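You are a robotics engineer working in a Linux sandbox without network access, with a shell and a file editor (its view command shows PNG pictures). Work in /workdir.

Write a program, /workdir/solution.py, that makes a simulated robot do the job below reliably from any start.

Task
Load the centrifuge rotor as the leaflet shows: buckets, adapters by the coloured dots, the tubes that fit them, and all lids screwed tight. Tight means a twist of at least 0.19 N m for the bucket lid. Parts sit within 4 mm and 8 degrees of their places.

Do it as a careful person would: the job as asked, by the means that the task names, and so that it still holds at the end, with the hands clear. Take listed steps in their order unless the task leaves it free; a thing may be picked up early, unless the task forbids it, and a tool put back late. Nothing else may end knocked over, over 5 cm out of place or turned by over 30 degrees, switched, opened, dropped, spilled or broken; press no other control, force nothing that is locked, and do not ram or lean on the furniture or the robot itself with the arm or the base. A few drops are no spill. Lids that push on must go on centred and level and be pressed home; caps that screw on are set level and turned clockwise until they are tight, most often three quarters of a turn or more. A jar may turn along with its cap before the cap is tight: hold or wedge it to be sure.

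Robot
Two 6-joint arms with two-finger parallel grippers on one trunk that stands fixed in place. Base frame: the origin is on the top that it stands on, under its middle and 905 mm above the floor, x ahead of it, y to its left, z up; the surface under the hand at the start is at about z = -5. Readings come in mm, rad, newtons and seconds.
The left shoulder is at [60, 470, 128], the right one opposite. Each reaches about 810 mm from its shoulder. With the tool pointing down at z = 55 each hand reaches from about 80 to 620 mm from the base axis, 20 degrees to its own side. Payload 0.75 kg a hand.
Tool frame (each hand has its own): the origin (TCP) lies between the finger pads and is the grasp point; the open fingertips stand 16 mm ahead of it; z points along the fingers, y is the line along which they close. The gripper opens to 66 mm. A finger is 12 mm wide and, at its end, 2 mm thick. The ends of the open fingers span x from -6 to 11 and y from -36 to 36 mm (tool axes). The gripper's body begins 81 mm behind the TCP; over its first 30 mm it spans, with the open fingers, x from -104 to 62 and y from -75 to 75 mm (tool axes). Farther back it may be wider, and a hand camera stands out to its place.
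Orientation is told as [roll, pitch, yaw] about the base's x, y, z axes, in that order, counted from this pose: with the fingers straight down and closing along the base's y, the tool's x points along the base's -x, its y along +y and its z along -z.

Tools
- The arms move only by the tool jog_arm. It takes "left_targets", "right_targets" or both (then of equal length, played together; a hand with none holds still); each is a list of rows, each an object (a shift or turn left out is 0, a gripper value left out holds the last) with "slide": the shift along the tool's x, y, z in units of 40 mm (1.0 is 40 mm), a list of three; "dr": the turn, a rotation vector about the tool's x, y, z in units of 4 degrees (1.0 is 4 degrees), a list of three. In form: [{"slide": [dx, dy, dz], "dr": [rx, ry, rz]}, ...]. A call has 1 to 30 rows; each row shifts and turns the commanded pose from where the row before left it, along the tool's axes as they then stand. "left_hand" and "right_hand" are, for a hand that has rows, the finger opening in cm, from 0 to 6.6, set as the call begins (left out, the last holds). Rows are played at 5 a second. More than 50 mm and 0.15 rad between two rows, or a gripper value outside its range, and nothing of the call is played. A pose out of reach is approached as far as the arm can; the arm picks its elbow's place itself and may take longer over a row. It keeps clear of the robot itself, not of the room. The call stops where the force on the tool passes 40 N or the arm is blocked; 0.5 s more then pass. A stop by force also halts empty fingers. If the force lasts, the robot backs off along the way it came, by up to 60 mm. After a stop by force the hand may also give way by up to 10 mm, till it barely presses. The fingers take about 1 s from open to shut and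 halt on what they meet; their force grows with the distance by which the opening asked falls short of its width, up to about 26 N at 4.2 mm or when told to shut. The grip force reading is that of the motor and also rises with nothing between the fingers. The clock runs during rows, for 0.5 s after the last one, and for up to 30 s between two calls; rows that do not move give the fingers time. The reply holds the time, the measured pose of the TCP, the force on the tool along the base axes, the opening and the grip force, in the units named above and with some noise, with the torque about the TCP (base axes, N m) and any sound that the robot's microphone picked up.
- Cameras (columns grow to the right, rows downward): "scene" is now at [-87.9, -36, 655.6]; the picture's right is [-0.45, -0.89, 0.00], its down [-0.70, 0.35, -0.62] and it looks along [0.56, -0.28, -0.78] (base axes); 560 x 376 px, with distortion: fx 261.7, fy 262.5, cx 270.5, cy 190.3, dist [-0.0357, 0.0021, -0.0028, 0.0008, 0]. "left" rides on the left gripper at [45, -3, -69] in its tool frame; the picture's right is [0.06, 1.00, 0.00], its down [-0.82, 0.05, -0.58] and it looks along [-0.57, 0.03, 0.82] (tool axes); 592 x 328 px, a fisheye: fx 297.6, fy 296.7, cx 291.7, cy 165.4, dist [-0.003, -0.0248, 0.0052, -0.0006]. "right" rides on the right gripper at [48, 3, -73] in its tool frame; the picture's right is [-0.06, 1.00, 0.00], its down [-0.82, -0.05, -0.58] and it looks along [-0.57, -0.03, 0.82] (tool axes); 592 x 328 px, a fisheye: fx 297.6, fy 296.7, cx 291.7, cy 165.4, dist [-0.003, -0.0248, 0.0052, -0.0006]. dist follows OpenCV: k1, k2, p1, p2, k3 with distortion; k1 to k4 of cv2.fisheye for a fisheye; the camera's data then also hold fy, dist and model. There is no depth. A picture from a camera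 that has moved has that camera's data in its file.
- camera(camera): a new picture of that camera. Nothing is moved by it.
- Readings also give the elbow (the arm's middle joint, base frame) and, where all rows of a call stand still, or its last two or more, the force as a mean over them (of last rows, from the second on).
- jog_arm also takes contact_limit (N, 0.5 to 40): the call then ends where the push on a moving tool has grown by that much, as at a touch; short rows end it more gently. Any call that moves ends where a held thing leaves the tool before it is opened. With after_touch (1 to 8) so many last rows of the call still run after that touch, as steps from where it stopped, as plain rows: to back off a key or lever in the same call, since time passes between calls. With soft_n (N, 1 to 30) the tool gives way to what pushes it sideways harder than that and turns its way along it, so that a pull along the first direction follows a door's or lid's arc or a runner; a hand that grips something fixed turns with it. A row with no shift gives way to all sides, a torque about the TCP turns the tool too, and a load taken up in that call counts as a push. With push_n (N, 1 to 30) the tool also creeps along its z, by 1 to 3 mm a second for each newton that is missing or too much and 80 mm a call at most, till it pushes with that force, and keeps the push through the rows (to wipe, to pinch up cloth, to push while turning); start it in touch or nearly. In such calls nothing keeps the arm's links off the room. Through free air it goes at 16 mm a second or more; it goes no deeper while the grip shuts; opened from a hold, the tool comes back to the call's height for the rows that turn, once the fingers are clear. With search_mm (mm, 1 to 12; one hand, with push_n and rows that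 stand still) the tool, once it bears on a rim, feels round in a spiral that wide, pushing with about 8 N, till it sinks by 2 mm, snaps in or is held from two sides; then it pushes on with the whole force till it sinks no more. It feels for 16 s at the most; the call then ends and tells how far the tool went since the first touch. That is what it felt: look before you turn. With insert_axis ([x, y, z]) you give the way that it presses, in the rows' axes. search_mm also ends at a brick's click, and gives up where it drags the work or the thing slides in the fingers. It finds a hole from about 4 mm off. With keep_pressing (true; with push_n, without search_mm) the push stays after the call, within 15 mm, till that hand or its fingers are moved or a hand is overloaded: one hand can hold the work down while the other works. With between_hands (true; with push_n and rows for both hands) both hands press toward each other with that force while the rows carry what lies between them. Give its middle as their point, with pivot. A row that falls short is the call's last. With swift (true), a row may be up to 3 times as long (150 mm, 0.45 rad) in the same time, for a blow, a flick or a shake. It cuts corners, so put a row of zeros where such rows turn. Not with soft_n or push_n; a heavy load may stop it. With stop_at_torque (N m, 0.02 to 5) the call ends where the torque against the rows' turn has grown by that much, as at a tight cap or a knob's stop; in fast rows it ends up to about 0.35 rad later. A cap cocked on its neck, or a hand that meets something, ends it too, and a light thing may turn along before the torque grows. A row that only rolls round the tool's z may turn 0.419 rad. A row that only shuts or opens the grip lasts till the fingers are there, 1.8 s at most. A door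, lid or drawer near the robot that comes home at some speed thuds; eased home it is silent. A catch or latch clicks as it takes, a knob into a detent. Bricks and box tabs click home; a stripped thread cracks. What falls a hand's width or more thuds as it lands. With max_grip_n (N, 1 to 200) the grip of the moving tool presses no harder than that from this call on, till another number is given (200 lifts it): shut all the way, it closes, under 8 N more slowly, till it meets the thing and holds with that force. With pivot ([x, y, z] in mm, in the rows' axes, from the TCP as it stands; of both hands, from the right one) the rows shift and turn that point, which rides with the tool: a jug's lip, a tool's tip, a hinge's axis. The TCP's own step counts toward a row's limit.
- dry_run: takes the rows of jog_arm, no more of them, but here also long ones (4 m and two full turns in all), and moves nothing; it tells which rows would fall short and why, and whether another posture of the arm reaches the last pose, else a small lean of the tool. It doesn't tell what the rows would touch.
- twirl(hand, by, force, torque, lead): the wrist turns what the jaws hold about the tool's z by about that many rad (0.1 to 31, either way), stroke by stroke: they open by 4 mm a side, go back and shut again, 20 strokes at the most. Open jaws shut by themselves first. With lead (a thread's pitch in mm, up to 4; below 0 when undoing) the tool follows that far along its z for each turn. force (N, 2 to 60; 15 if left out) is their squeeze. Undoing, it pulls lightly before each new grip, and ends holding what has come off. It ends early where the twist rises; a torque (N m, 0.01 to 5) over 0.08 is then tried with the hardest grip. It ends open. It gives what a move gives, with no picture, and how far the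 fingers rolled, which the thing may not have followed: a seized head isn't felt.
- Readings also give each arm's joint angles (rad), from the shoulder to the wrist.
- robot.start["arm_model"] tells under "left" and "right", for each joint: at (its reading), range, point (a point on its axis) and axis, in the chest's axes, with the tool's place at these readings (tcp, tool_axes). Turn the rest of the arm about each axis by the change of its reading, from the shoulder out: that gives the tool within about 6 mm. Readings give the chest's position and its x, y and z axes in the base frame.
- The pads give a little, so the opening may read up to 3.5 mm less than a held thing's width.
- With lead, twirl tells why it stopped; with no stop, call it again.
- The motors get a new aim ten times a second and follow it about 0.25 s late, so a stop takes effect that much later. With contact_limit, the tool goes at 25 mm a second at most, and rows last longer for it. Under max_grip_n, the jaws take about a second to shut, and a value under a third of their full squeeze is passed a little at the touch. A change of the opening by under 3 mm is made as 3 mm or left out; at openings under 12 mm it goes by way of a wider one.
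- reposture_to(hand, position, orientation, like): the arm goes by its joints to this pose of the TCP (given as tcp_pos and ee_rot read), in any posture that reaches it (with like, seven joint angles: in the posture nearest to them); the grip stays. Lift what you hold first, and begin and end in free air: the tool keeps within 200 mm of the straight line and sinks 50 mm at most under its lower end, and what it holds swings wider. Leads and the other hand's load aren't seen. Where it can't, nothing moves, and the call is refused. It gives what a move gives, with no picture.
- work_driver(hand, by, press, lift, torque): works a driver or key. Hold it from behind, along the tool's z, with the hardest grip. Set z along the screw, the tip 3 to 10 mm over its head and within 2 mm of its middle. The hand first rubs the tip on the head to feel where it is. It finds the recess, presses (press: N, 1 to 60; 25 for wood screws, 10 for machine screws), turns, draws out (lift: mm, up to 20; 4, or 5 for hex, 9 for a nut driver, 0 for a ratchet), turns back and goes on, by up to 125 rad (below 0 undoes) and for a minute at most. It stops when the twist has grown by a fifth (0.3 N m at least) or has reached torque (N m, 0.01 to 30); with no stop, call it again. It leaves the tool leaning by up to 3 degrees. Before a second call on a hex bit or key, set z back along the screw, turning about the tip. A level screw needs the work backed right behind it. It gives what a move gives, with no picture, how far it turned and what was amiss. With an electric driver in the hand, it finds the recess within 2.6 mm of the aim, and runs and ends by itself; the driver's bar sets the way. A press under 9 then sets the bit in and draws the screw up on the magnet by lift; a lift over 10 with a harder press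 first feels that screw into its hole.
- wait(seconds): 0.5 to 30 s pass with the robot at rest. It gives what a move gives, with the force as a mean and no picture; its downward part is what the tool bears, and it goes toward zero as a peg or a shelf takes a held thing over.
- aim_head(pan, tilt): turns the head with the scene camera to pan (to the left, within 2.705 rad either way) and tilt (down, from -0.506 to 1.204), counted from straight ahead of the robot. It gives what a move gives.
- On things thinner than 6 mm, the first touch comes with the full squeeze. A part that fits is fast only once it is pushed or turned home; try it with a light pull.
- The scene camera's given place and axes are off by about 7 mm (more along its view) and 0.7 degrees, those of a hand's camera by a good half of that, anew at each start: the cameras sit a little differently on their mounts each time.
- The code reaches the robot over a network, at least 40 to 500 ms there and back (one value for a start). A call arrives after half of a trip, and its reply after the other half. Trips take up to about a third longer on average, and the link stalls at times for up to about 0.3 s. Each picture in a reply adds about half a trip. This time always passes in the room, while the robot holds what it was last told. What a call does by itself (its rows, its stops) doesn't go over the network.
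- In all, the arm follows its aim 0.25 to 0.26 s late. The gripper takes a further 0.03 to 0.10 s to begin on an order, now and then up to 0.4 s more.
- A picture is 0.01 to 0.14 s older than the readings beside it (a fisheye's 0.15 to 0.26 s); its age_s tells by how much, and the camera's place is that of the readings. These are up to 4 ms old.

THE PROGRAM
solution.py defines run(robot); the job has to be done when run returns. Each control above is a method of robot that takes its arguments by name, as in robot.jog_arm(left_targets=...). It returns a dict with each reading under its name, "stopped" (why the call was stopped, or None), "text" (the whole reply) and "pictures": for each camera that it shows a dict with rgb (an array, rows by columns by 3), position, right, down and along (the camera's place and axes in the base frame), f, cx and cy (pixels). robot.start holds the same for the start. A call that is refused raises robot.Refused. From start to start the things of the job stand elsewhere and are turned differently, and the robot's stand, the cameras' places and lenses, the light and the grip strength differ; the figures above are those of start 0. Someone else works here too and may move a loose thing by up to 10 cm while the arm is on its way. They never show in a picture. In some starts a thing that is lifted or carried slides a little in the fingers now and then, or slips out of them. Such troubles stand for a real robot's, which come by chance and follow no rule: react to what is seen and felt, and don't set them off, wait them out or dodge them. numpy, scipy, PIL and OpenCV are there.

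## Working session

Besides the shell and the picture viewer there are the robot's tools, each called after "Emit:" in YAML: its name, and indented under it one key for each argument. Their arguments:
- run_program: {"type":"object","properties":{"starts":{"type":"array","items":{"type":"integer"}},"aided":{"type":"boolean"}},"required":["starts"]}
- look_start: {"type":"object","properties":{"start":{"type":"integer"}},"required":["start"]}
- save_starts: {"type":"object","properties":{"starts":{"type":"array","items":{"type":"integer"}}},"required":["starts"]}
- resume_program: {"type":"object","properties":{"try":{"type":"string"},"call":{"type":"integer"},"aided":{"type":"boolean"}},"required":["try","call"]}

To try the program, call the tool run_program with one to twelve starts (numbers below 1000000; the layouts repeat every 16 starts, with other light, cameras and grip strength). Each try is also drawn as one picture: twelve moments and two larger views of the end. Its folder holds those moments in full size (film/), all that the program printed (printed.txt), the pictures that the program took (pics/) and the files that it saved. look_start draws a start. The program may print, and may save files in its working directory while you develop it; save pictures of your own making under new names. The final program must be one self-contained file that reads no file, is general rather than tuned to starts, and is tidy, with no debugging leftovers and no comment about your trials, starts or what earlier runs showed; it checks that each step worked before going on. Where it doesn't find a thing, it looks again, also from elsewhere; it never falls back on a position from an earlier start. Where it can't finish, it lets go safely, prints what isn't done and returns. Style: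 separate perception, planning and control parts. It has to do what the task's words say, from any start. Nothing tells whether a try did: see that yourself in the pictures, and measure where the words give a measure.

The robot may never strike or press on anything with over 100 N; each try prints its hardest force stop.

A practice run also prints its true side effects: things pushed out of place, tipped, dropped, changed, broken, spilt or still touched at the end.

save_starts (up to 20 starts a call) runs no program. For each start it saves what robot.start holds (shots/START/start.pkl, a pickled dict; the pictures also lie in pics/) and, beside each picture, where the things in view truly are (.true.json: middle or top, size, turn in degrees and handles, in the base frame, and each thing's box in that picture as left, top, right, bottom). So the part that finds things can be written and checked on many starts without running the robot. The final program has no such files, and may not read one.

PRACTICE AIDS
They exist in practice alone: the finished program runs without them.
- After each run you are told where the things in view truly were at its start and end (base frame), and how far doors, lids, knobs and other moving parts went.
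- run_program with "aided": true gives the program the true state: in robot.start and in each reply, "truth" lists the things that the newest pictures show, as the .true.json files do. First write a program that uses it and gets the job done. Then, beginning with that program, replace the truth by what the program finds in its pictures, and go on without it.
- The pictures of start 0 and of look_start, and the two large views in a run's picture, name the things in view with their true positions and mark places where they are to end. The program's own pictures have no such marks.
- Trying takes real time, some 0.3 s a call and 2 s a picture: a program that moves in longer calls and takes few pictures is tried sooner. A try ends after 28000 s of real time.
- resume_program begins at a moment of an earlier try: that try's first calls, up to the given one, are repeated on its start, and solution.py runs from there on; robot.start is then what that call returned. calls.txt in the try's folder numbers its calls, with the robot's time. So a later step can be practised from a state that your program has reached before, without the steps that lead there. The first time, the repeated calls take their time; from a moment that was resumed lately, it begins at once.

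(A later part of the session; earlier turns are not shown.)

```bash
cd /workdir && cat src/a_geometry.py src/b_parts.py
```

```text
"""Load a swing-out centrifuge rotor: buckets, adapters, tubes, then the lids, screwed tight.

Lengths are in mm and angles in rad; a pose is a 4x4 matrix. The world frame is the robot's
base frame with z = 0 on the tray. A part's own frame has its origin in the middle of its foot.
"""
from contextlib import suppress
from dataclasses import dataclass, field
from itertools import product

import cv2
import numpy as np
from scipy.linalg import block_diag
from scipy.spatial.transform import Rotation

# ======================================================================================
# Geometry
# ======================================================================================

UP = np.array([0.0, 0.0, 1.0])
DOWN = np.diag([-1.0, 1.0, -1.0])


def norm(vector):
    return np.linalg.norm(vector, axis=-1)


def unit(vector):
    vector = np.asarray(vector, float)
    return vector / (norm(vector)[..., None] + 1e-12)


def wrap(angle):
    return (angle + np.pi) % (2 * np.pi) - np.pi


def bearing(vector):
    return np.arctan2(vector[1], vector[0])


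def rot_x(angle):
    c, s = np.cos(angle), np.sin(angle)
    return np.array([[1, 0, 0], [0, c, -s], [0, s, c]])


def rot_y(angle):
    c, s = np.cos(angle), np.sin(angle)
    return np.array([[c, 0, s], [0, 1, 0], [-s, 0, c]])


def rot_z(angle):
    c, s = np.cos(angle), np.sin(angle)
    return np.array([[c, -s, 0], [s, c, 0], [0, 0, 1]])


def make_pose(rotation=np.eye(3), position=(0, 0, 0)):
    pose = np.eye(4)
    pose[:3, :3], pose[:3, 3] = rotation, position
    return pose


def shift(x=0.0, y=0.0, z=0.0):
    return make_pose(position=(x, y, z))


def spin(angle):
    return make_pose(rot_z(angle))


def inverse(pose):
    return make_pose(pose[:3, :3].T, -pose[:3, :3].T @ pose[:3, 3])


def apply(pose, points):
    return np.asarray(points, float) @ pose[:3, :3].T + pose[:3, 3]


def nudged(pose, step):
    """The pose shifted by step[:3] and turned about its own origin by step[3:]."""
    turn = cv2.Rodrigues(np.asarray(step[3:], float))[0]
    return make_pose(turn @ pose[:3, :3], pose[:3, 3] + step[:3])


def offset(pose, reference):
    """The step that nudges the reference onto the pose."""
    turn = Rotation.from_matrix(pose[:3, :3] @ reference[:3, :3].T).as_rotvec()
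    return np.r_[pose[:3, 3] - reference[:3, 3], turn]


def step_map(rotation, lever):
    """Maps a small step to what it is at the end of the lever, then turns it by the rotation."""
    matrix = np.eye(6)
    matrix[:3, 3:] = np.cross(lever, np.eye(3))
    return np.kron(np.eye(2), rotation) @ matrix


def slant(pose, reference=np.eye(4)):
    """The angle between the z axes of two poses."""
    return np.arccos(np.clip(pose[:3, 2] @ reference[:3, 2], -1, 1))


def grid(*axes):
    return np.stack(np.meshgrid(*axes), -1).reshape(-1, len(axes))


def spots_around(centre, ahead, aside, step):
    return centre[:2] + grid(np.arange(-ahead, ahead + 1, step), np.arange(-aside, aside + 1, step))


# ======================================================================================
# The robot's arms
# ======================================================================================

UPPER_ARM = np.array([59.55, 0.0, 300.0])
FOREARM = 300.0
HAND_LENGTH = 199.7
FLANGE = np.array([[0.0, 0, 1], [0, 1, 0], [-1, 0, 0]])
JOINT_MIN = np.array([-3.0, -1.3, 0.42, -2.6, 0.2, -2.98])
JOINT_MAX = np.array([3.0, 1.19, 2.9, 2.6, 2.16, 2.98])
SHOULDERS = {"left": np.array([60.0, 470, 128]), "right": np.array([60.0, -470, 128])}
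FULL_OPENING = 66.0
FINGER_OUTLINE = np.array([[-34, 9, -70], [-2, 0, 16], [9, 0, 16], [9, 2, 16], [16, 18, -20],
                           [20, 22, -22], [21, 40, -22], [23, 48, -32], [30, 60, -70]])


def forward(joints):
    """The tool's pose as seen from the shoulder."""
    upper = rot_z(joints[0]) @ rot_y(joints[1])
    fore = upper @ rot_y(joints[2] - np.pi / 2)
    tool = fore @ rot_x(joints[3]) @ rot_y(joints[4]) @ rot_x(joints[5]) @ FLANGE
    return make_pose(tool, upper @ UPPER_ARM + fore[:, 0] * FOREARM + tool[:, 2] * HAND_LENGTH)


def backward(tool):
    """The joint angles for a tool pose; the elbow comes out straight if it is too far."""
    wrist = tool[:3, 3] - tool[:3, 2] * HAND_LENGTH
    upper, kink = norm(UPPER_ARM), np.arctan2(UPPER_ARM[0], UPPER_ARM[2])
    cosine = (wrist @ wrist - upper ** 2 - FOREARM ** 2) / (2 * upper * FOREARM)
    bend = np.arccos(np.clip(cosine, -1, 1))
    waist = bearing(wrist)
    shoulder = (np.arctan2(norm(wrist[:2]), wrist[2]) - kink
                - np.arctan2(FOREARM * np.sin(bend), upper + FOREARM * np.cos(bend)))
    fore = rot_z(waist) @ rot_y(shoulder + bend + kink - np.pi / 2)
    hand = fore.T @ tool[:3, :3] @ FLANGE.T
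    return np.array([waist, shoulder, bend + kink, np.arctan2(hand[1, 0], -hand[2, 0]),
                     np.arccos(np.clip(hand[0, 0], -1, 1)), np.arctan2(hand[0, 1], hand[0, 2])])


# ======================================================================================
# The parts
# ======================================================================================

DARKER, ANY, LIGHTER = -1, 0, 1
COLOUR_CUES = {"bright": 2, "orange": 3, "blue": 4, "yellow": 5}


@dataclass(frozen=True)
class Shape:
    """A round part. An edge's cue tells what the picture turns to on crossing it inward."""
    colour: str
    height: float
    barrels: tuple      # (bottom, top, radius); the first is the one to grip
    rings: tuple        # round edges: (height, radius, cue)
    walls: tuple        # side outlines: (bottom, top, radius, cue)

    @property
    def radius(self):
        return self.barrels[0][2]

    @property
    def coloured(self):
        """The bottom and the top of the stretch that has the colour."""
        return self.barrels[0][0] * (self.colour == "orange"), self.height


def adapter_shape(colour, bore):
    own = COLOUR_CUES[colour]
    return Shape(colour, 90, ((3, 88.2, 21.5),),
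                 ((90, 21.5, own), (88, bore, DARKER), (2.6, 21.3, own)), ((4, 88, 21.5, own),))


def tube_shape(cap, body, cone):
    orange, bright = COLOUR_CUES["orange"], COLOUR_CUES["bright"]
    return Shape("orange", 114.5, ((104, 114.5, cap), (cone, 104, body), (0, cone, body / 2)),
                 ((114.5, cap, orange), (104, cap, orange), (cone, body, bright)),
                 ((cone + 5, 100, body, bright),))


SHAPES = {
    "rotor": Shape("dark", 10.2, ((2, 10.2, 99.7),), ((10.2, 99.7, ANY), (1.7, 99.7, DARKER)), ()),
    "bucket": Shape("dark", 78, ((67, 78, 24.5), (3.1, 67, 25.6)),
                    ((78, 23.2, DARKER), (3.1, 25.6, ANY)), ((5, 64, 25.6, ANY),)),
    "blue adapter": adapter_shape("blue", 14.75),
    "yellow adapter": adapter_shape("yellow", 8.75),
    "wide tube": tube_shape(16.8, 13.8, 15),
    "slim tube": tube_shape(10.8, 7.8, 15.5),
    "lid": Shape("clear", 61.2, ((11.4, 61.2, 27.2), (0, 11.4, 28.6)),
                 ((61.2, 27.2, ANY), (0, 28.6, DARKER), (11.4, 28.6, LIGHTER)),
                 ((14, 60, 27.2, ANY),)),
}
WANTED = {"rotor": 1, "blue adapter": 2, "yellow adapter": 2, "wide tube": 2, "slim tube": 2,
          "bucket": 4, "lid": 4}

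PIN_HEIGHT, PIN_RADIUS, PIN_END = 45.7, 3.5, 35.6
HUB_HALF, HUB_TOP = 35.4, 67.3
DOT_PLACE, DOT_RADIUS = 24.0, 7.85
FORK_INNER, FORK_OUTER, FORK_END = 27.4, 36.6, 85.0
SLOT_PLACE = 68.0
RACK_FLOOR, RACK_TOP = 4.0, 40.0

STANDING = [np.eye(4)]
LYING = make_pose(rot_y(np.pi / 2))
ATTITUDES = STANDING + [make_pose(DOWN)] + [spin(angle) @ LYING for angle in np.radians(np.arange(0, 360, 15))]


def rested(kind, pose):
    """The nearest pose in which a part rests on the tray: on an end or lying; a tube stands in the rack."""
    shape, axis = SHAPES[kind], pose[:3, 2]
    level = unit(axis * (UP if abs(axis[2]) > 0.7 else 1 - UP))
    pose = nudged(pose, np.r_[0, 0, 0, np.cross(axis, level)])
    pose[2, 3] = (shape.radius * norm(level[:2]) + shape.height * (level[2] < 0)
                  + RACK_FLOOR * (level[2] > 0 and kind.endswith("tube")))
    return pose


def reversed_pose(kind, pose):
    """The pose of the part turned end for end, so that its coloured stretch stays in place."""
    return pose @ shift(z=sum(SHAPES[kind].coloured)) @ make_pose(DOWN)


def ring_edges(height, radius, cue, count, centre=(0, 0)):
    """Edge samples are rows of point, tangent, inward direction and cue."""
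    angle = np.arange(count) * 2 * np.pi / count
    c, s, zero = np.cos(angle), np.sin(angle), np.zeros(count)
    return np.stack([centre[0] + radius * c, centre[1] + radius * s, zero + height,
                     -s, c, zero, -c, -s, zero, zero + cue], 1)


def line_edges(start, end, inward, cue, count):
    rest = np.r_[unit(np.subtract(end, start)), inward, cue]
    return np.hstack([np.linspace(start, end, count), np.tile(rest, (count, 1))])


def wall_edges(bottom, top, radius, cue, eye, count):
    spread = np.arccos(min(radius / (norm(eye[:2]) + 1e-9), 1))
    sides = [rot_z(bearing(eye) + sign * spread)[:, 0] for sign in (1, -1)]
    return np.vstack([line_edges(side * radius + UP * bottom, side * radius + UP * top,
                                 -side, cue, count) for side in sides])


def moved_edges(pose, edges):
    turn = pose[:3, :3].T
    return np.hstack([apply(pose, edges[:, :3]), edges[:, 3:6] @ turn, edges[:, 6:9] @ turn,
                      edges[:, 9:]])


def pin_edges(eye):
    edges = []
    for sign in (1, -1):
        pin = make_pose(rot_x(sign * np.pi / 2), UP * PIN_HEIGHT)
        sides = wall_edges(28, PIN_END - 1, PIN_RADIUS, ANY, apply(inverse(pin), eye), 5)
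        edges.append(moved_edges(pin, np.vstack([sides, ring_edges(PIN_END, PIN_RADIUS, ANY, 8)])))
    return np.vstack(edges)


def hub_edges():
    quarter = [ring_edges(HUB_TOP + 0.3, DOT_RADIUS, ANY, 16, (DOT_PLACE, 0)),
               line_edges((HUB_HALF, -23, HUB_TOP), (HUB_HALF, 23, HUB_TOP), (-1, 0, 0), LIGHTER, 9)]
    for y, inward in ((FORK_INNER, 1), (FORK_OUTER, -1), (-FORK_INNER, -1), (-FORK_OUTER, 1)):
        quarter.append(line_edges((41, y, HUB_TOP), (56, y, HUB_TOP), (0, inward, 0), LIGHTER, 4))
    return np.vstack([moved_edges(spin(k * np.pi / 2), np.vstack(quarter)) for k in range(4)])


HUB_EDGES = hub_edges()
HUB_BOXES = [(30, HUB_TOP, -HUB_HALF, HUB_HALF, -HUB_HALF, HUB_HALF)] + [
    (42, HUB_TOP, *box) for band in ((FORK_INNER, FORK_OUTER), (-FORK_OUTER, -FORK_INNER))
    for box in ((-FORK_END, FORK_END, *band), (*band, -FORK_END, FORK_END))]


def edges_of(kind, eye):
    """All edge samples of a part as seen from the eye, both in the part's frame."""
    shape = SHAPES[kind]
    top, *lower = shape.rings
    if eye[2] < shape.height:
        # From the side, the top's outer rim shows, and so does the end of the foot's chamfer.
        top = shape.height, shape.radius, top[2]
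        lower = [(height * (height > 5), radius, cue if height < eye[2] else ANY) for height, radius, cue in lower]
    edges = [ring_edges(*ring, int(36 + 0.7 * ring[1])) for ring in [top] + lower]
    if shape.colour != "dark" and eye[2] > shape.height:
        # The near half of the top's rim is a mere crease and hardly shows.
        edges[0] = edges[0][((edges[0][:, :3] - eye) * edges[0][:, 6:9]).sum(1) < 0]
    edges += [wall_edges(*wall, eye, 12) for wall in shape.walls]
    if kind == "bucket":
        edges.append(pin_edges(eye))
    if kind == "rotor":
        edges.append(HUB_EDGES)
    return np.vstack(edges)


def hidden_by(kind, points, eye, margin):
    """Which of the points the part, swollen by the margin, hides from the eye."""
    ray = eye - points + 1e-9

    def slab(axis, low, high):
        ends = (np.array([[low - margin], [high + margin]]) - points[:, axis]) / ray[:, axis]
        return ends.min(0), ends.max(0)

    def disc(radius):
        a, b = (ray[:, :2] ** 2).sum(1), (ray[:, :2] * points[:, :2]).sum(1)
        c = (points[:, :2] ** 2).sum(1) - (radius + margin) ** 2
        root = np.sqrt(np.maximum(b * b - a * c, 0))
        return (-b - root) / a, (-b + root) / a

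    solids = [(slab(2, bottom, top), disc(radius)) for bottom, top, radius in SHAPES[kind].barrels]
    if kind == "rotor":
        solids += [(slab(2, *box[:2]), slab(0, *box[2:4]), slab(1, *box[4:])) for box in HUB_BOXES]
    hidden = np.zeros(len(points), bool)
    for spans in map(np.array, solids):
        hidden |= np.maximum(spans[:, 0].max(0), 0) < np.minimum(spans[:, 1].min(0), 1)
    return hidden
```

```bash
cd /workdir && head -c 29000 src/c_perception.py
```

```text
# ======================================================================================
# Perception
# ======================================================================================


class Lens:
    """Maps points in a camera's frame to pixels."""

    def __init__(self, picture):
        self.focal = np.array([picture["f"], picture.get("fy", picture["f"])])
        self.centre = np.array([picture["cx"], picture["cy"]])
        self.terms = np.r_[picture.get("dist", ()), np.zeros(5)]
        self.fisheye = picture.get("model") == "fisheye"

    def project(self, points):
        k = self.terms
        if self.fisheye:
            radius = np.hypot(points[..., 0], points[..., 1]) + 1e-9
            angle = np.arctan2(radius, points[..., 2])
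            a2 = np.minimum(angle ** 2, 2.2)
            bent = angle * (1 + a2 * (k[0] + a2 * (k[1] + a2 * (k[2] + a2 * k[3]))))
            flat = points[..., :2] * (bent / radius)[..., None]
        else:
            depth = np.maximum(points[..., 2], 1)
            x, y = points[..., 0] / depth, points[..., 1] / depth
            r2 = np.minimum(x * x + y * y, 4)
            gain = 1 + r2 * (k[0] + r2 * (k[1] + r2 * k[4]))
            flat = np.stack([x * gain + 2 * k[2] * x * y + k[3] * (r2 + 2 * x * x),
                             y * gain + 2 * k[3] * x * y + k[2] * (r2 + 2 * y * y)], -1)
        return flat * self.focal + self.centre


def sample(image, pixels):
    """The image's values at pixels given in an array of any shape."""
    shape = pixels.shape[:-1]
    table = pixels.reshape(-1, shape[-1], 2).astype(np.float32)
    values = cv2.remap(image, table, None, cv2.INTER_LINEAR, borderMode=cv2.BORDER_REPLICATE)
    return values.reshape(shape + image.shape[2:])


def ramp(value, low, high):
    return np.clip((value - low) / (high - low), 0, 1)


def likeness(rgb, colour):
    """How much white-balanced pixels look like the named colour, from 0 to 1."""
    red, green, blue = np.moveaxis(np.log(rgb + 8), -1, 0)
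    grey = rgb.mean(-1)
    if colour == "bright":
        return ramp(grey, 30, 55)
    if colour == "yellow":
        return ramp(green - blue, 0.15, 0.7) * ramp(red - green, 0.5, 0.35)
    if colour == "orange":
        return ramp(red - green, 0.2, 0.5)
    if colour == "blue":
        return ramp(blue - red, 0.3, 0.8) * ramp(grey, 5, 15)
    plain = ramp(np.abs(blue - red), 0.7, 0.45)
    if colour == "dark":
        return ramp(grey, 100, 45) * np.maximum(plain, ramp(grey, 25, 15))
    return ramp(blue - red, -0.1, -0.01) * ramp(grey, 25, 45) * plain


def step_strength(step, outside, inside, cues):
    """How strongly colour steps, and the colours on both sides of them, agree with their cues."""
    strength = np.where(np.abs(cues) == 1, cues * step.sum(-1) / np.sqrt(3), norm(step))
    for colour, cue in COLOUR_CUES.items():
        these = np.broadcast_to(cues == cue, strength.shape)
        if these.any():
            gain = likeness(inside[these], colour) - (colour != "bright") * likeness(outside[these], colour)
            strength[these] *= ramp(gain, 0.02, 0.15)
    return strength


@dataclass
class Outline:
    """Visible edge samples: points in the camera's frame, their pixels and inward normals."""
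    points: np.ndarray
    pixels: np.ndarray
    normals: np.ndarray
    cues: np.ndarray


@dataclass
class Fit:
    """A part's pose in the camera's frame, and how many of how many edge samples bear it out."""
    seen_at: np.ndarray
    match: float = 0.0
    count: int = 0

    @property
    def support(self):
        return self.count * (self.match - 0.45)


class View:
    """One picture, white-balanced, with the rig and the reading that it was taken at."""

    def __init__(self, picture, rig, reading, opening=None):
        self.lens, self.rig, self.reading = Lens(picture), rig, reading
        image = cv2.GaussianBlur(np.asarray(picture["rgb"], np.float32), (0, 0), 0.7)
        some = image[::4, ::4].reshape(-1, 3)
        white = np.median(some[some.sum(1) >= np.percentile(some.sum(1), 60)], 0)
        self.image = image * (140 / (white + 1))
        self.grain = np.percentile(norm(self.image[::4, 2::4] - self.image[::4, :-2:4]), 40) / 2
        self.blurred = {}
        rows, columns = np.indices(image.shape[:2])
        self.usable = np.zeros(image.shape[:2], np.uint8)
        self.usable[4:-4, 4:-4] = 1
        if self.lens.fisheye:
            radius = np.hypot(columns - self.lens.centre[0], rows - self.lens.centre[1])
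            self.usable[radius > image.shape[1] / 2] = 0
        if opening is not None:
            self._blank_fingers(opening)

    def _blank_fingers(self, opening):
        outline = np.vstack(np.linspace(FINGER_OUTLINE, np.roll(FINGER_OUTLINE, -1, 0), 8, axis=1))
        for side in (1, -1):
            finger = apply(inverse(self.rig.mount()), (outline + [0, opening / 2, 0]) * [1, side, 1])
            polygon = [np.round(self.lens.project(finger)).astype(np.int32)]
            cv2.fillPoly(self.usable, polygon, 0)
            cv2.polylines(self.usable, polygon, True, 0, 7)

    def blank(self, balls):
        """Leave out the part of the picture that balls (x, y, z, radius) cover."""
        points = apply(inverse(self.rig.camera(self.reading)), balls[:, :3])
        sizes = self.lens.focal[0] * balls[:, 3] * norm(points) / np.maximum(points[:, 2], 1) ** 2
        for pixel, size, depth in zip(self.lens.project(points), sizes, points[:, 2]):
            if depth > 150:
                cv2.circle(self.usable, (int(pixel[0]), int(pixel[1])), int(size), 0, -1)

    def outline(self, thing, seen_at, others=(), edges=None):
        """The visible edges of a thing; others are (kind, pose) pairs, all in the camera's frame."""
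        eye = inverse(seen_at)[:3, 3]
        edges = edges_of(thing.kind, eye) if edges is None else edges
        edges = edges[(edges[:, 2] >= thing.sunk) & ~hidden_by(thing.kind, edges[:, :3], eye, -0.3)]
        edges = moved_edges(seen_at, edges)
        if len(edges):
            edges = edges[sample(self.usable, self.lens.project(edges[:, :3])) > 0]
        for other, pose in others if len(edges) else ():
            back = inverse(pose)
            edges = edges[~hidden_by(other, apply(back, edges[:, :3]), back[:3, 3], 1.0)]
        points = edges[:, :3]
        pixels = self.lens.project(points)
        normals = unit((self.lens.project(points + 0.1 * edges[:, 3:6]) - pixels)[:, ::-1] * [-1, 1])
        inward = self.lens.project(points + 0.1 * edges[:, 6:9]) - pixels
        normals *= np.where((inward * normals).sum(1) < 0, -1, 1)[:, None]
        return Outline(points, pixels, normals, edges[:, 9])

    def contrast(self, pixels, normals, cues, blur):
        """How well the picture bears out edges at these pixels, from 0 to 1 for each."""
        if blur not in self.blurred:
            self.blurred[blur] = cv2.GaussianBlur(self.image, (0, 0), blur)
        outer, inner = (sample(self.blurred[blur], pixels + way * blur * normals) for way in (-1.5, 1.5))
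        strength = np.maximum(step_strength(inner - outer, outer, inner, cues), 0) / np.sqrt(2 * (outer + inner).mean(-1) + 1)
        return strength / (strength + 1.5) * sample(self.usable, pixels)

    def align(self, outlines, origin, covariance):
        """The likely rigid motion about the origin that best lays the outlines on the picture."""
        points, normals, cues = (np.concatenate([getattr(o, name) for o in outlines])
                                 for name in ("points", "normals", "cues"))
        some = slice(None, None, len(points) // 160 + 1)
        values, vectors = np.linalg.eigh(covariance)
        root = vectors * np.sqrt(np.maximum(values, 0))
        random = np.random.default_rng(0)
        best = np.zeros((1, 6))
        for count, spread, blur in ((1500, 1.2, 3.0), (600, 0.35, 2.0), (400, 0.15, 1.3), (300, 0.07, 1.0)):
            draws = best[random.integers(len(best), size=count)] + spread * random.normal(size=(count, 6))
            draws = np.vstack([best, np.zeros(6), draws])
            steps = draws @ root.T
            turns = Rotation.from_rotvec(steps[:, 3:]).as_matrix().transpose(0, 2, 1)
            moved = (points[some] - origin) @ turns + (origin + steps[:, None, :3])
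            score = self.contrast(self.lens.project(moved), normals[some], cues[some], blur).mean(1)
            best = draws[np.argsort(0.002 * (draws ** 2).sum(1) - score)[:8]]
        return nudged(shift(*origin), root @ best[0]) @ shift(*-origin)

    def nearest_edges(self, outline, reach):
        """For each sample, the distance along its normal to an edge, and that edge's weight."""
        steps = np.arange(-reach - 3, reach + 3.01, 0.5)
        line = outline.pixels[:, None] + outline.normals[:, None] * steps[:, None]
        along = (outline.normals[:, ::-1] * [-1, 1])[:, None]
        profile = sum(sample(self.image, line + along * a) for a in (-1.5, -0.5, 0.5, 1.5)) / 4
        strength = step_strength((profile[:, 7:-4] - profile[:, 4:-7]) / 1.5, profile[:, :-11], profile[:, 11:],
                                 outline.cues[:, None])
        places = (steps[8:-5] + steps[5:-8]) / 2
        before, here, after = strength[:, :-2], strength[:, 1:-1], strength[:, 2:]
        peaks = np.where((here >= before) & (here > after), here * np.exp(-(places / reach) ** 2), 0)
        best = np.arange(len(peaks)), peaks.argmax(1)
        bend = np.minimum(before[best] - 2 * here[best] + after[best], -1e-9)
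        distance = places[best[1]] + 0.25 * np.clip((before[best] - after[best]) / bend, -1, 1)
        floor = 0.7 + 1.2 * self.grain
        found = outline.pixels + outline.normals * distance[:, None]
        askew = norm(sample(self.image, found + 1.5 * along[:, 0]) - sample(self.image, found - 1.5 * along[:, 0]))
        parallel = ramp(askew / 3 / (np.abs(here[best]) + floor), 0.5, 0.25)
        return distance, ramp(here[best], floor, floor + 3) * parallel * (peaks[best] > 0)

    def evidence(self, outline, seen_at, reach):
        """What the edges say about a part's pose: information, pull and the share that matches."""
        distance, weight = self.nearest_edges(outline, reach)
        slope = np.stack([((self.lens.project(outline.points + 0.01 * axis) - outline.pixels)
                           * outline.normals).sum(1) / 0.01 for axis in np.eye(3)], 1)
        rows = np.hstack([slope, np.cross(outline.points - seen_at[:3, 3], slope)])
        weighted = rows * (weight / (1 + (3.5 * distance / reach) ** 2) / 0.7 ** 2)[:, None]
        information, pull = rows.T @ weighted, weighted.T @ distance
        middle = outline.points.mean(0)
        blur = block_diag(np.eye(3) * (0.1 + 0.001 * norm(middle)) ** 2
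                          + np.outer(middle, middle) * 0.007 ** 2, np.eye(3) * 0.004 ** 2)
        to_origin = step_map(np.eye(3), seen_at[:3, 3] - middle)
        soften = np.linalg.inv(np.eye(6) + information @ to_origin @ blur @ to_origin.T)
        return soften @ information, soften @ pull, np.mean(weight * (np.abs(distance) < 1.3))

    def fit(self, thing, seen_at, covariance, others, reaches=(6, 4, 2.5, 2)):
        """Fit one thing to the edges near it, sought within so many pixels in each round."""
        start = seen_at
        for reach in reaches:
            outline = self.outline(thing, seen_at, others)
            if len(outline.cues) < 20:
                return Fit(start)
            information, pull, match = self.evidence(outline, seen_at, reach)
            pull = pull + information @ offset(seen_at, start)
            seen_at = nudged(start, np.linalg.solve(np.eye(6) + covariance @ information, covariance @ pull))
        return Fit(seen_at, match, len(outline.cues))

    def best_fit(self, thing, guesses, covariance, others):
        """The best of the fits from the most promising guesses."""
        outlines = [self.outline(thing, guess, others) for guess in guesses]
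        scores = [np.sum(self.contrast(o.pixels, o.normals, o.cues, 2.0 if self.lens.fisheye else 1.0) - 0.2)
                  if len(o.cues) else 0 for o in outlines]
        fits = [self.fit(thing, guesses[index], covariance, others) for index in np.argsort(scores)[-6:]]
        return max(fits, key=lambda fit: fit.support)

    def silhouette_scores(self, kind, camera, feet, axis):
        """How well the part's colour fills its silhouette, for many places at once."""
        (bottom, top), radius = SHAPES[kind].coloured, SHAPES[kind].radius
        middles = feet + axis * (bottom + top) / 2
        to_eye = camera[:3, 3] - middles
        axes = axis * np.where(to_eye @ axis < 0, -1, 1)[:, None]
        across = unit(np.cross(axes, to_eye))
        frames = np.stack([np.cross(across, axes), across, axes], 1)
        arc, wall = np.linspace(-1.3, 1.3, 7), np.linspace(-0.8, 0.8, 4)
        angle = np.r_[arc, arc + np.pi, np.full(4, 1.5), np.full(4, -1.5)]
        pattern = np.stack([np.cos(angle), np.sin(angle), np.r_[-np.ones(7), np.ones(7), wall, wall]], 1)
        band = np.maximum(1.3 * norm(to_eye) / self.lens.focal[0], 3.5)[:, None, None]

        def look(sizes):
            pixels = self.lens.project(apply(inverse(camera), middles[:, None] + (pattern * sizes) @ frames))
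            return sample(self.image, pixels), sample(self.usable, pixels)

        size, colour = np.array([radius, radius, (top - bottom) / 2]), SHAPES[kind].colour
        (inner, _), (outer, usable), (core, _) = look(size - band), look(size + band), look(size / 2)
        if colour == "clear":
            step = likeness(inner, colour) * ramp(norm(inner - outer), 6, 26) - 0.45
        else:
            step = likeness(inner, colour) - likeness(outer, colour)
        return (step * usable).mean(1) * np.sqrt(likeness(core, colour).mean(1))

    def pin_turn(self, bucket, seen_at, others):
        """The turn of a bucket about its axis that puts its pins where the picture shows them."""
        def score(turn):
            pose = seen_at @ spin(turn)
            pins = self.outline(bucket, pose, others, pin_edges(inverse(pose)[:3, 3]))
            if len(pins.cues) < 3:
                return 0
            distance, weight = self.nearest_edges(pins, 2.5)
            # A pin glints on its inside and has plain ground about it.
            mm = self.lens.focal[0] / norm(pins.points).mean()
            across = pins.pixels + np.multiply.outer([1.7 * mm, 0, -2.5, -2.5 - 1.5 * mm], pins.normals)
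            texture = [1.5, 3, -2.25, -2.25] @ self.contrast(across, pins.normals, pins.cues, 0.6)
            return np.sum(weight * np.exp(-distance ** 2 / 2) + texture - 0.25)

        return max(np.radians(np.arange(-90, 90)), key=lambda turn: score(turn) - min(10 * abs(turn), 1.5))


class HeadRig:
    """The scene camera; its values are how far it truly sits from its given place."""
    DOUBT = np.array([7, 7, 12, 0.012, 0.012, 0.012])
    DRIFT = np.array([0.5, 0.5, 0.5, 0.001, 0.001, 0.001])

    def __init__(self):
        self.values = np.zeros(6)
        self.slots = None

    def camera(self, reading, change=0.0):
        return reading @ nudged(np.eye(4), self.values + change)


class HandRig:
    """An arm with its camera; its values are the errors of joints, base, camera mount and tool."""
    DOUBT = np.repeat([0.012, 0.045, 6, 0.006, 3.5, 0.005, 0.5, 0.002], 3)
    DRIFT = np.repeat([1e-4, 2e-4, 0.05, 1e-4, 0.02, 2e-5, 0, 0], 3)
    SAG = slice(18, 24)

    def __init__(self, shoulder, given_mount):
        self.shoulder, self.given_mount = shoulder, given_mount
        self.values = np.zeros(24)
        self.slots = None

    def mount(self, change=0.0):
        return nudged(self.given_mount, (self.values + change)[12:18])

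    def tool(self, joints, change=0.0):
        values = self.values + change
        base = nudged(shift(*self.shoulder), values[6:12])
        return nudged(base @ forward(joints + values[:6]), values[self.SAG])

    def camera(self, joints, change=0.0):
        return self.tool(joints, change) @ self.mount(change)

    def body(self, joints):
        """Balls (x, y, z, radius) that cover the arm."""
        tool = self.tool(joints)
        knots = [(*self.shoulder, 70), (*(self.shoulder + rot_z(joints[0]) @ rot_y(joints[1]) @ UPPER_ARM), 70),
                 (*apply(tool, -UP * HAND_LENGTH), 55), (*apply(tool, (-15, 0, -100)), 95), (*tool[:3, 3], 45)]
        return np.vstack(np.linspace(knots[:-1], knots[1:], 8))

    def joints(self, tool):
        """The joint readings at which the tool truly has this pose."""
        base = nudged(shift(*self.shoulder), self.values[6:12])
        return backward(inverse(base) @ nudged(tool, -self.values[self.SAG])) - self.values[:6]

    def reaches(self, tool, spare=0.0):
        joints = self.joints(tool)
        return bool(np.all(joints > JOINT_MIN + spare) and np.all(joints < JOINT_MAX - spare / 3))


class Thing:
    """A part on the bench, in the hand or in the rotor."""

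    def __init__(self, kind, pose=None, slots=None):
        self.kind, self.shape, self.pose, self.slots = kind, SHAPES[kind], pose, slots
        self.is_tube = kind.endswith("tube")
        self.sunk = (RACK_TOP - RACK_FLOOR) * self.is_tube      # how much of its lower end is out of sight
        self.home = pose        # where it last stood
        self.held = False
        self.seated = False
        self.astray = False     # it has moved by itself, so that it may rest in any way
        self.misses = 0.0       # about how many whole views of it have failed to show it, in a row

    @property
    def lost(self):
        return self.misses > 1.2

    def lose(self):
        self.misses, self.astray = np.inf, True

    @property
    def top(self):
        return apply(self.pose, UP * self.shape.height)

    @property
    def middle(self):
        return apply(self.pose, UP * self.shape.height / 2)


class World:
    """Estimates the poses of the things and the errors of the rigs together (a Kalman filter)."""
    MATCH = 0.3

    def __init__(self, rigs):
        self.covariance = np.zeros((0, 0))
        self.things = []
        for rig in rigs:
            rig.slots = self._allot(rig.DOUBT)

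    def _allot(self, doubt):
        first = len(self.covariance)
        self.covariance = block_diag(self.covariance, np.diag(np.square(doubt)))
        return np.arange(first, first + len(doubt))

    def _forget(self, slots, covariance):
        self.covariance[slots] = self.covariance[:, slots] = 0
        self.covariance[np.ix_(slots, slots)] = covariance

    def of_kind(self, kind):
        return [thing for thing in self.things if thing.kind == kind]

    def add(self, kind, pose):
        thing = Thing(kind, pose, self._allot(np.ones(6)))
        self.things.append(thing)
        return thing

    def widen(self, things, doubt, frame=None):
        """Allow that the things have moved as one by the doubt, given along and about the frame's axes."""
        frame = shift(*things[0].pose[:3, 3]) if frame is None else frame
        slots = np.concatenate([thing.slots for thing in things])
        spread = np.vstack([step_map(frame[:3, :3], apply(inverse(frame), thing.pose[:3, 3])) * doubt
                            for thing in things])
        self.covariance[np.ix_(slots, slots)] += spread @ spread.T

    def loosen(self, thing, doubt, frame=None):
        """Trust the thing's pose only to within the doubt, whatever was known of it before."""
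        self._forget(thing.slots, 0)
        self.widen([thing], doubt, frame)

    def loosen_resting(self, thing, distance):
        if thing.astray:
            self.loosen(thing, [distance, distance, 3, 0.04, 0.04, 0.08], shift(*thing.middle))
        else:
            lean = 0.006 if thing.is_tube else 0.001
            self.loosen(thing, [distance, distance, 0.3, lean, lean, 0.08])

    def _in_camera(self, view, change=None):
        """The things' poses in the camera's frame, as they would be after this change of the estimate."""
        change = np.zeros(len(self.covariance)) if change is None else change
        back = inverse(view.rig.camera(view.reading, change[view.rig.slots]))
        riding = inverse(view.rig.camera(view.reading))
        return {thing: (riding if thing.held else back) @ nudged(thing.pose, change[thing.slots])
                for thing in self.things if not thing.lost}

    @staticmethod
    def _camera_slope(view, change):
        camera = view.rig.camera(view.reading, change)
        return camera, np.stack([offset(view.rig.camera(view.reading, change + 1e-5 * axis), camera) / 1e-5
                                 for axis in np.eye(len(change))], 1)

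    @staticmethod
    def _in_front(thing, seen_at):
        """The other things that may hide some of this one."""
        def cone(body):
            middle = apply(seen_at[body], UP * body.shape.height / 2)
            size = np.hypot(body.shape.radius + 10, body.shape.height / 2)
            return unit(middle), np.arcsin(min(size / norm(middle), 1))

        axis, width = cone(thing)
        cones = {other: cone(other) for other in seen_at if other is not thing}
        return [(other.kind, seen_at[other]) for other, (towards, wide) in cones.items()
                if towards @ axis > np.cos(width + wide)]

    def _outlines(self, view, seen_at, things):
        outlines = {thing: view.outline(thing, seen_at[thing], self._in_front(thing, seen_at))
                    for thing in things if thing in seen_at}
        return {thing: outline for thing, outline in outlines.items() if len(outline.cues) >= 20}

    def _first_guess(self, view, sought):
        """Lay the outlines roughly on the picture where the estimate is too unsure to follow edges."""
        rig = view.rig
        seen_at = self._in_camera(view)
        camera, slope = self._camera_slope(view, 0 * rig.values)
        into_camera = step_map(camera[:3, :3].T, np.zeros(3))
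        slope = into_camera @ slope
        doubt = slope @ self.covariance[np.ix_(rig.slots, rig.slots)] @ slope.T
        if np.trace(doubt[3:, 3:]) > 0.012 ** 2 or np.trace(doubt[:3, :3]) > 3.0 ** 2:
            outlines = self._outlines(view, seen_at, [thing for thing in seen_at if not thing.held])
            if outlines:
                motion = view.align(outlines.values(), np.zeros(3), doubt)
                seen_at = {thing: pose if thing.held else motion @ pose for thing, pose in seen_at.items()}
        for thing, outline in self._outlines(view, seen_at, sought).items():
            doubt = into_camera @ self.covariance[np.ix_(thing.slots, thing.slots)] @ into_camera.T
            others = self._in_front(thing, seen_at)
            aligned = view.align([outline], seen_at[thing][:3, 3], doubt) @ seen_at[thing]
            fits = [view.fit(thing, seen_at[thing], doubt, others, (2.5, 2, 2)),
                    view.fit(thing, seen_at[thing], doubt, others), view.fit(thing, aligned, doubt, others)]
            seen_at[thing] = fits[np.argmax([fit.support - 3 * rank for rank, fit in enumerate(fits)])].seen_at
        return seen_at

    def _weigh(self, view, evidence, seen_at, change):
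        """One Gauss-Newton step on the estimate's change; also gives the covariance after it."""
        rig, size = view.rig, len(change)
        camera, slope = self._camera_slope(view, change[rig.slots])
        expected = self._in_camera(view, change)
        information, pull = np.zeros((size, size)), np.zeros(size)
        for thing, (weight, towards, _) in evidence.items():
            by_rig = -step_map(camera[:3, :3].T, camera[:3, :3] @ expected[thing][:3, 3]) @ slope
            rows = np.hstack([by_rig * (not thing.held), step_map(camera[:3, :3].T, np.zeros(3))])
            slots = np.r_[rig.slots, thing.slots]
            miss = offset(expected[thing], seen_at[thing]) - rows @ change[slots]
            information[np.ix_(slots, slots)] += rows.T @ weight @ rows
            pull[slots] += rows.T @ (towards - weight @ miss)
        after = np.linalg.solve(np.eye(size) + self.covariance @ information, self.covariance)
        return after @ pull, (after + after.T) / 2

    def observe(self, view, sought=()):
        """Correct the estimate by one picture; tells how well each thing in view matches it."""
        rig = view.rig
        self.covariance[rig.slots, rig.slots] += rig.DRIFT ** 2
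        if isinstance(rig, HandRig):
            before = rig.tool(view.reading)
            rig.values[rig.SAG] = 0
            self._forget(rig.slots[rig.SAG], np.diag(rig.DOUBT[rig.SAG] ** 2))
            for thing in self.things:
                if thing.held:
                    thing.pose = rig.tool(view.reading) @ inverse(before) @ thing.pose
        seen_at = self._first_guess(view, sought)
        change, matches = np.zeros(len(self.covariance)), {}
        for reach, least in ((6, 0), (4, 0), (2.5, self.MATCH - 0.05), (2, self.MATCH)):
            evidence = {thing: view.evidence(outline, seen_at[thing], min(reach, 2.5) if thing in sought else reach)
                        for thing, outline in self._outlines(view, seen_at, seen_at).items()}
            matches = {thing: found[2] for thing, found in evidence.items()}
            evidence = {thing: found for thing, found in evidence.items() if matches[thing] >= least}
            for _ in range(2):
                change, after = self._weigh(view, evidence, seen_at, change)
            seen_at = self._in_camera(view, change)
        if max(matches.values(), default=0) > self.MATCH + 0.1:
            self.covariance = after
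            rig.values += change[rig.slots]
            for thing, pose in seen_at.items():
                thing.pose = rig.camera(view.reading) @ pose
            self._count_misses(view, seen_at, matches)
        return matches

    def _count_misses(self, view, seen_at, matches):
        for thing, outline in self._outlines(view, seen_at, matches).items():
            if matches[thing] > self.MATCH + 0.05:
                thing.misses = 0
            elif matches[thing] < (0.25 if view.lens.fisheye else 0.15) and not (thing.held or thing.seated):
                thing.misses += min(len(outline.cues) / 100, 1)

    def reconsider(self, view, things, motions):
        """Move the things by one of the motions if the last then fits the picture clearly better; tells if so."""
        thing, camera, seen_at = things[-1], view.rig.camera(view.reading), self._in_camera(view)
        others = self._in_front(thing, {t: pose for t, pose in seen_at.items() if t not in things[:-1]})
        others = [] if thing.held else others
        freedom = np.diag(np.repeat([2, 0.02], 3) ** 2)
        best = view.best_fit(thing, [inverse(camera) @ motion @ thing.pose for motion in motions], freedom, others)
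        better = best.support > max(view.fit(thing, seen_at[thing], freedom, others).support, 0) + 10
        if better:
            self.move(things, camera @ best.seen_at @ inverse(thing.pose))
        return better

    @staticmethod
    def move(things, motion):
        for thing in things:
            thing.pose = motion @ thing.pose

    def aim_pins(self, view, bucket):
        seen_at = self._in_camera(view)
        bucket.pose = bucket.pose @ spin(view.pin_turn(bucket, seen_at[bucket], self._in_front(bucket, seen_at)))

    def search(self, view, kind, spots, attitudes):
        """Poses of parts of this kind at spots that no known thing takes up, best first."""
        shape, camera = SHAPES[kind], view.rig.camera(view.reading)
        known = [thing for thing in self.things if not (thing.lost or thing.seated and kind == "rotor")]

        def vacant(points):
            for other in known:
                points = points[norm(points[:, :2] - other.middle[:2]) > other.shape.radius + shape.radius - 10]
            return points

        spots = vacant(spots)
        if not len(spots):
            return []
        others = [(other.kind, inverse(camera) @ other.pose) for other in known]
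        spots = np.c_[spots, np.zeros(len(spots))]
        rests = [rested(kind, attitude @ shift(z=-np.mean(shape.coloured))) for attitude in attitudes]
        scores = np.array([view.silhouette_scores(kind, camera, spots + rest[:3, 3], rest[:3, 2]) for rest in rests])
        freedom = step_map(camera[:3, :3].T, np.zeros(3)) * [5, 5, 2, 0.01, 0.01, 0.1]
        found = []
        for _ in range(16):
            colour = scores.max()
            if colour < 0.08:
                break
            near = norm(spots - spots[scores.max(0).argmax()]) < 1.2 * shape.radius + 5
            guesses = [shift(*spot) @ rest for rest, row in zip(rests, scores[:, near])
                       for spot in spots[near][np.argsort(-row)[:60 // len(rests)]]]
            if kind == "rotor":
                *guesses, colour = self._read_dots(view, camera, guesses[0])
            fit = view.best_fit(Thing(kind), inverse(camera) @ guesses, freedom @ freedom.T, others)
            pose = rested(kind, camera @ fit.seen_at)
            if (fit.coun
```

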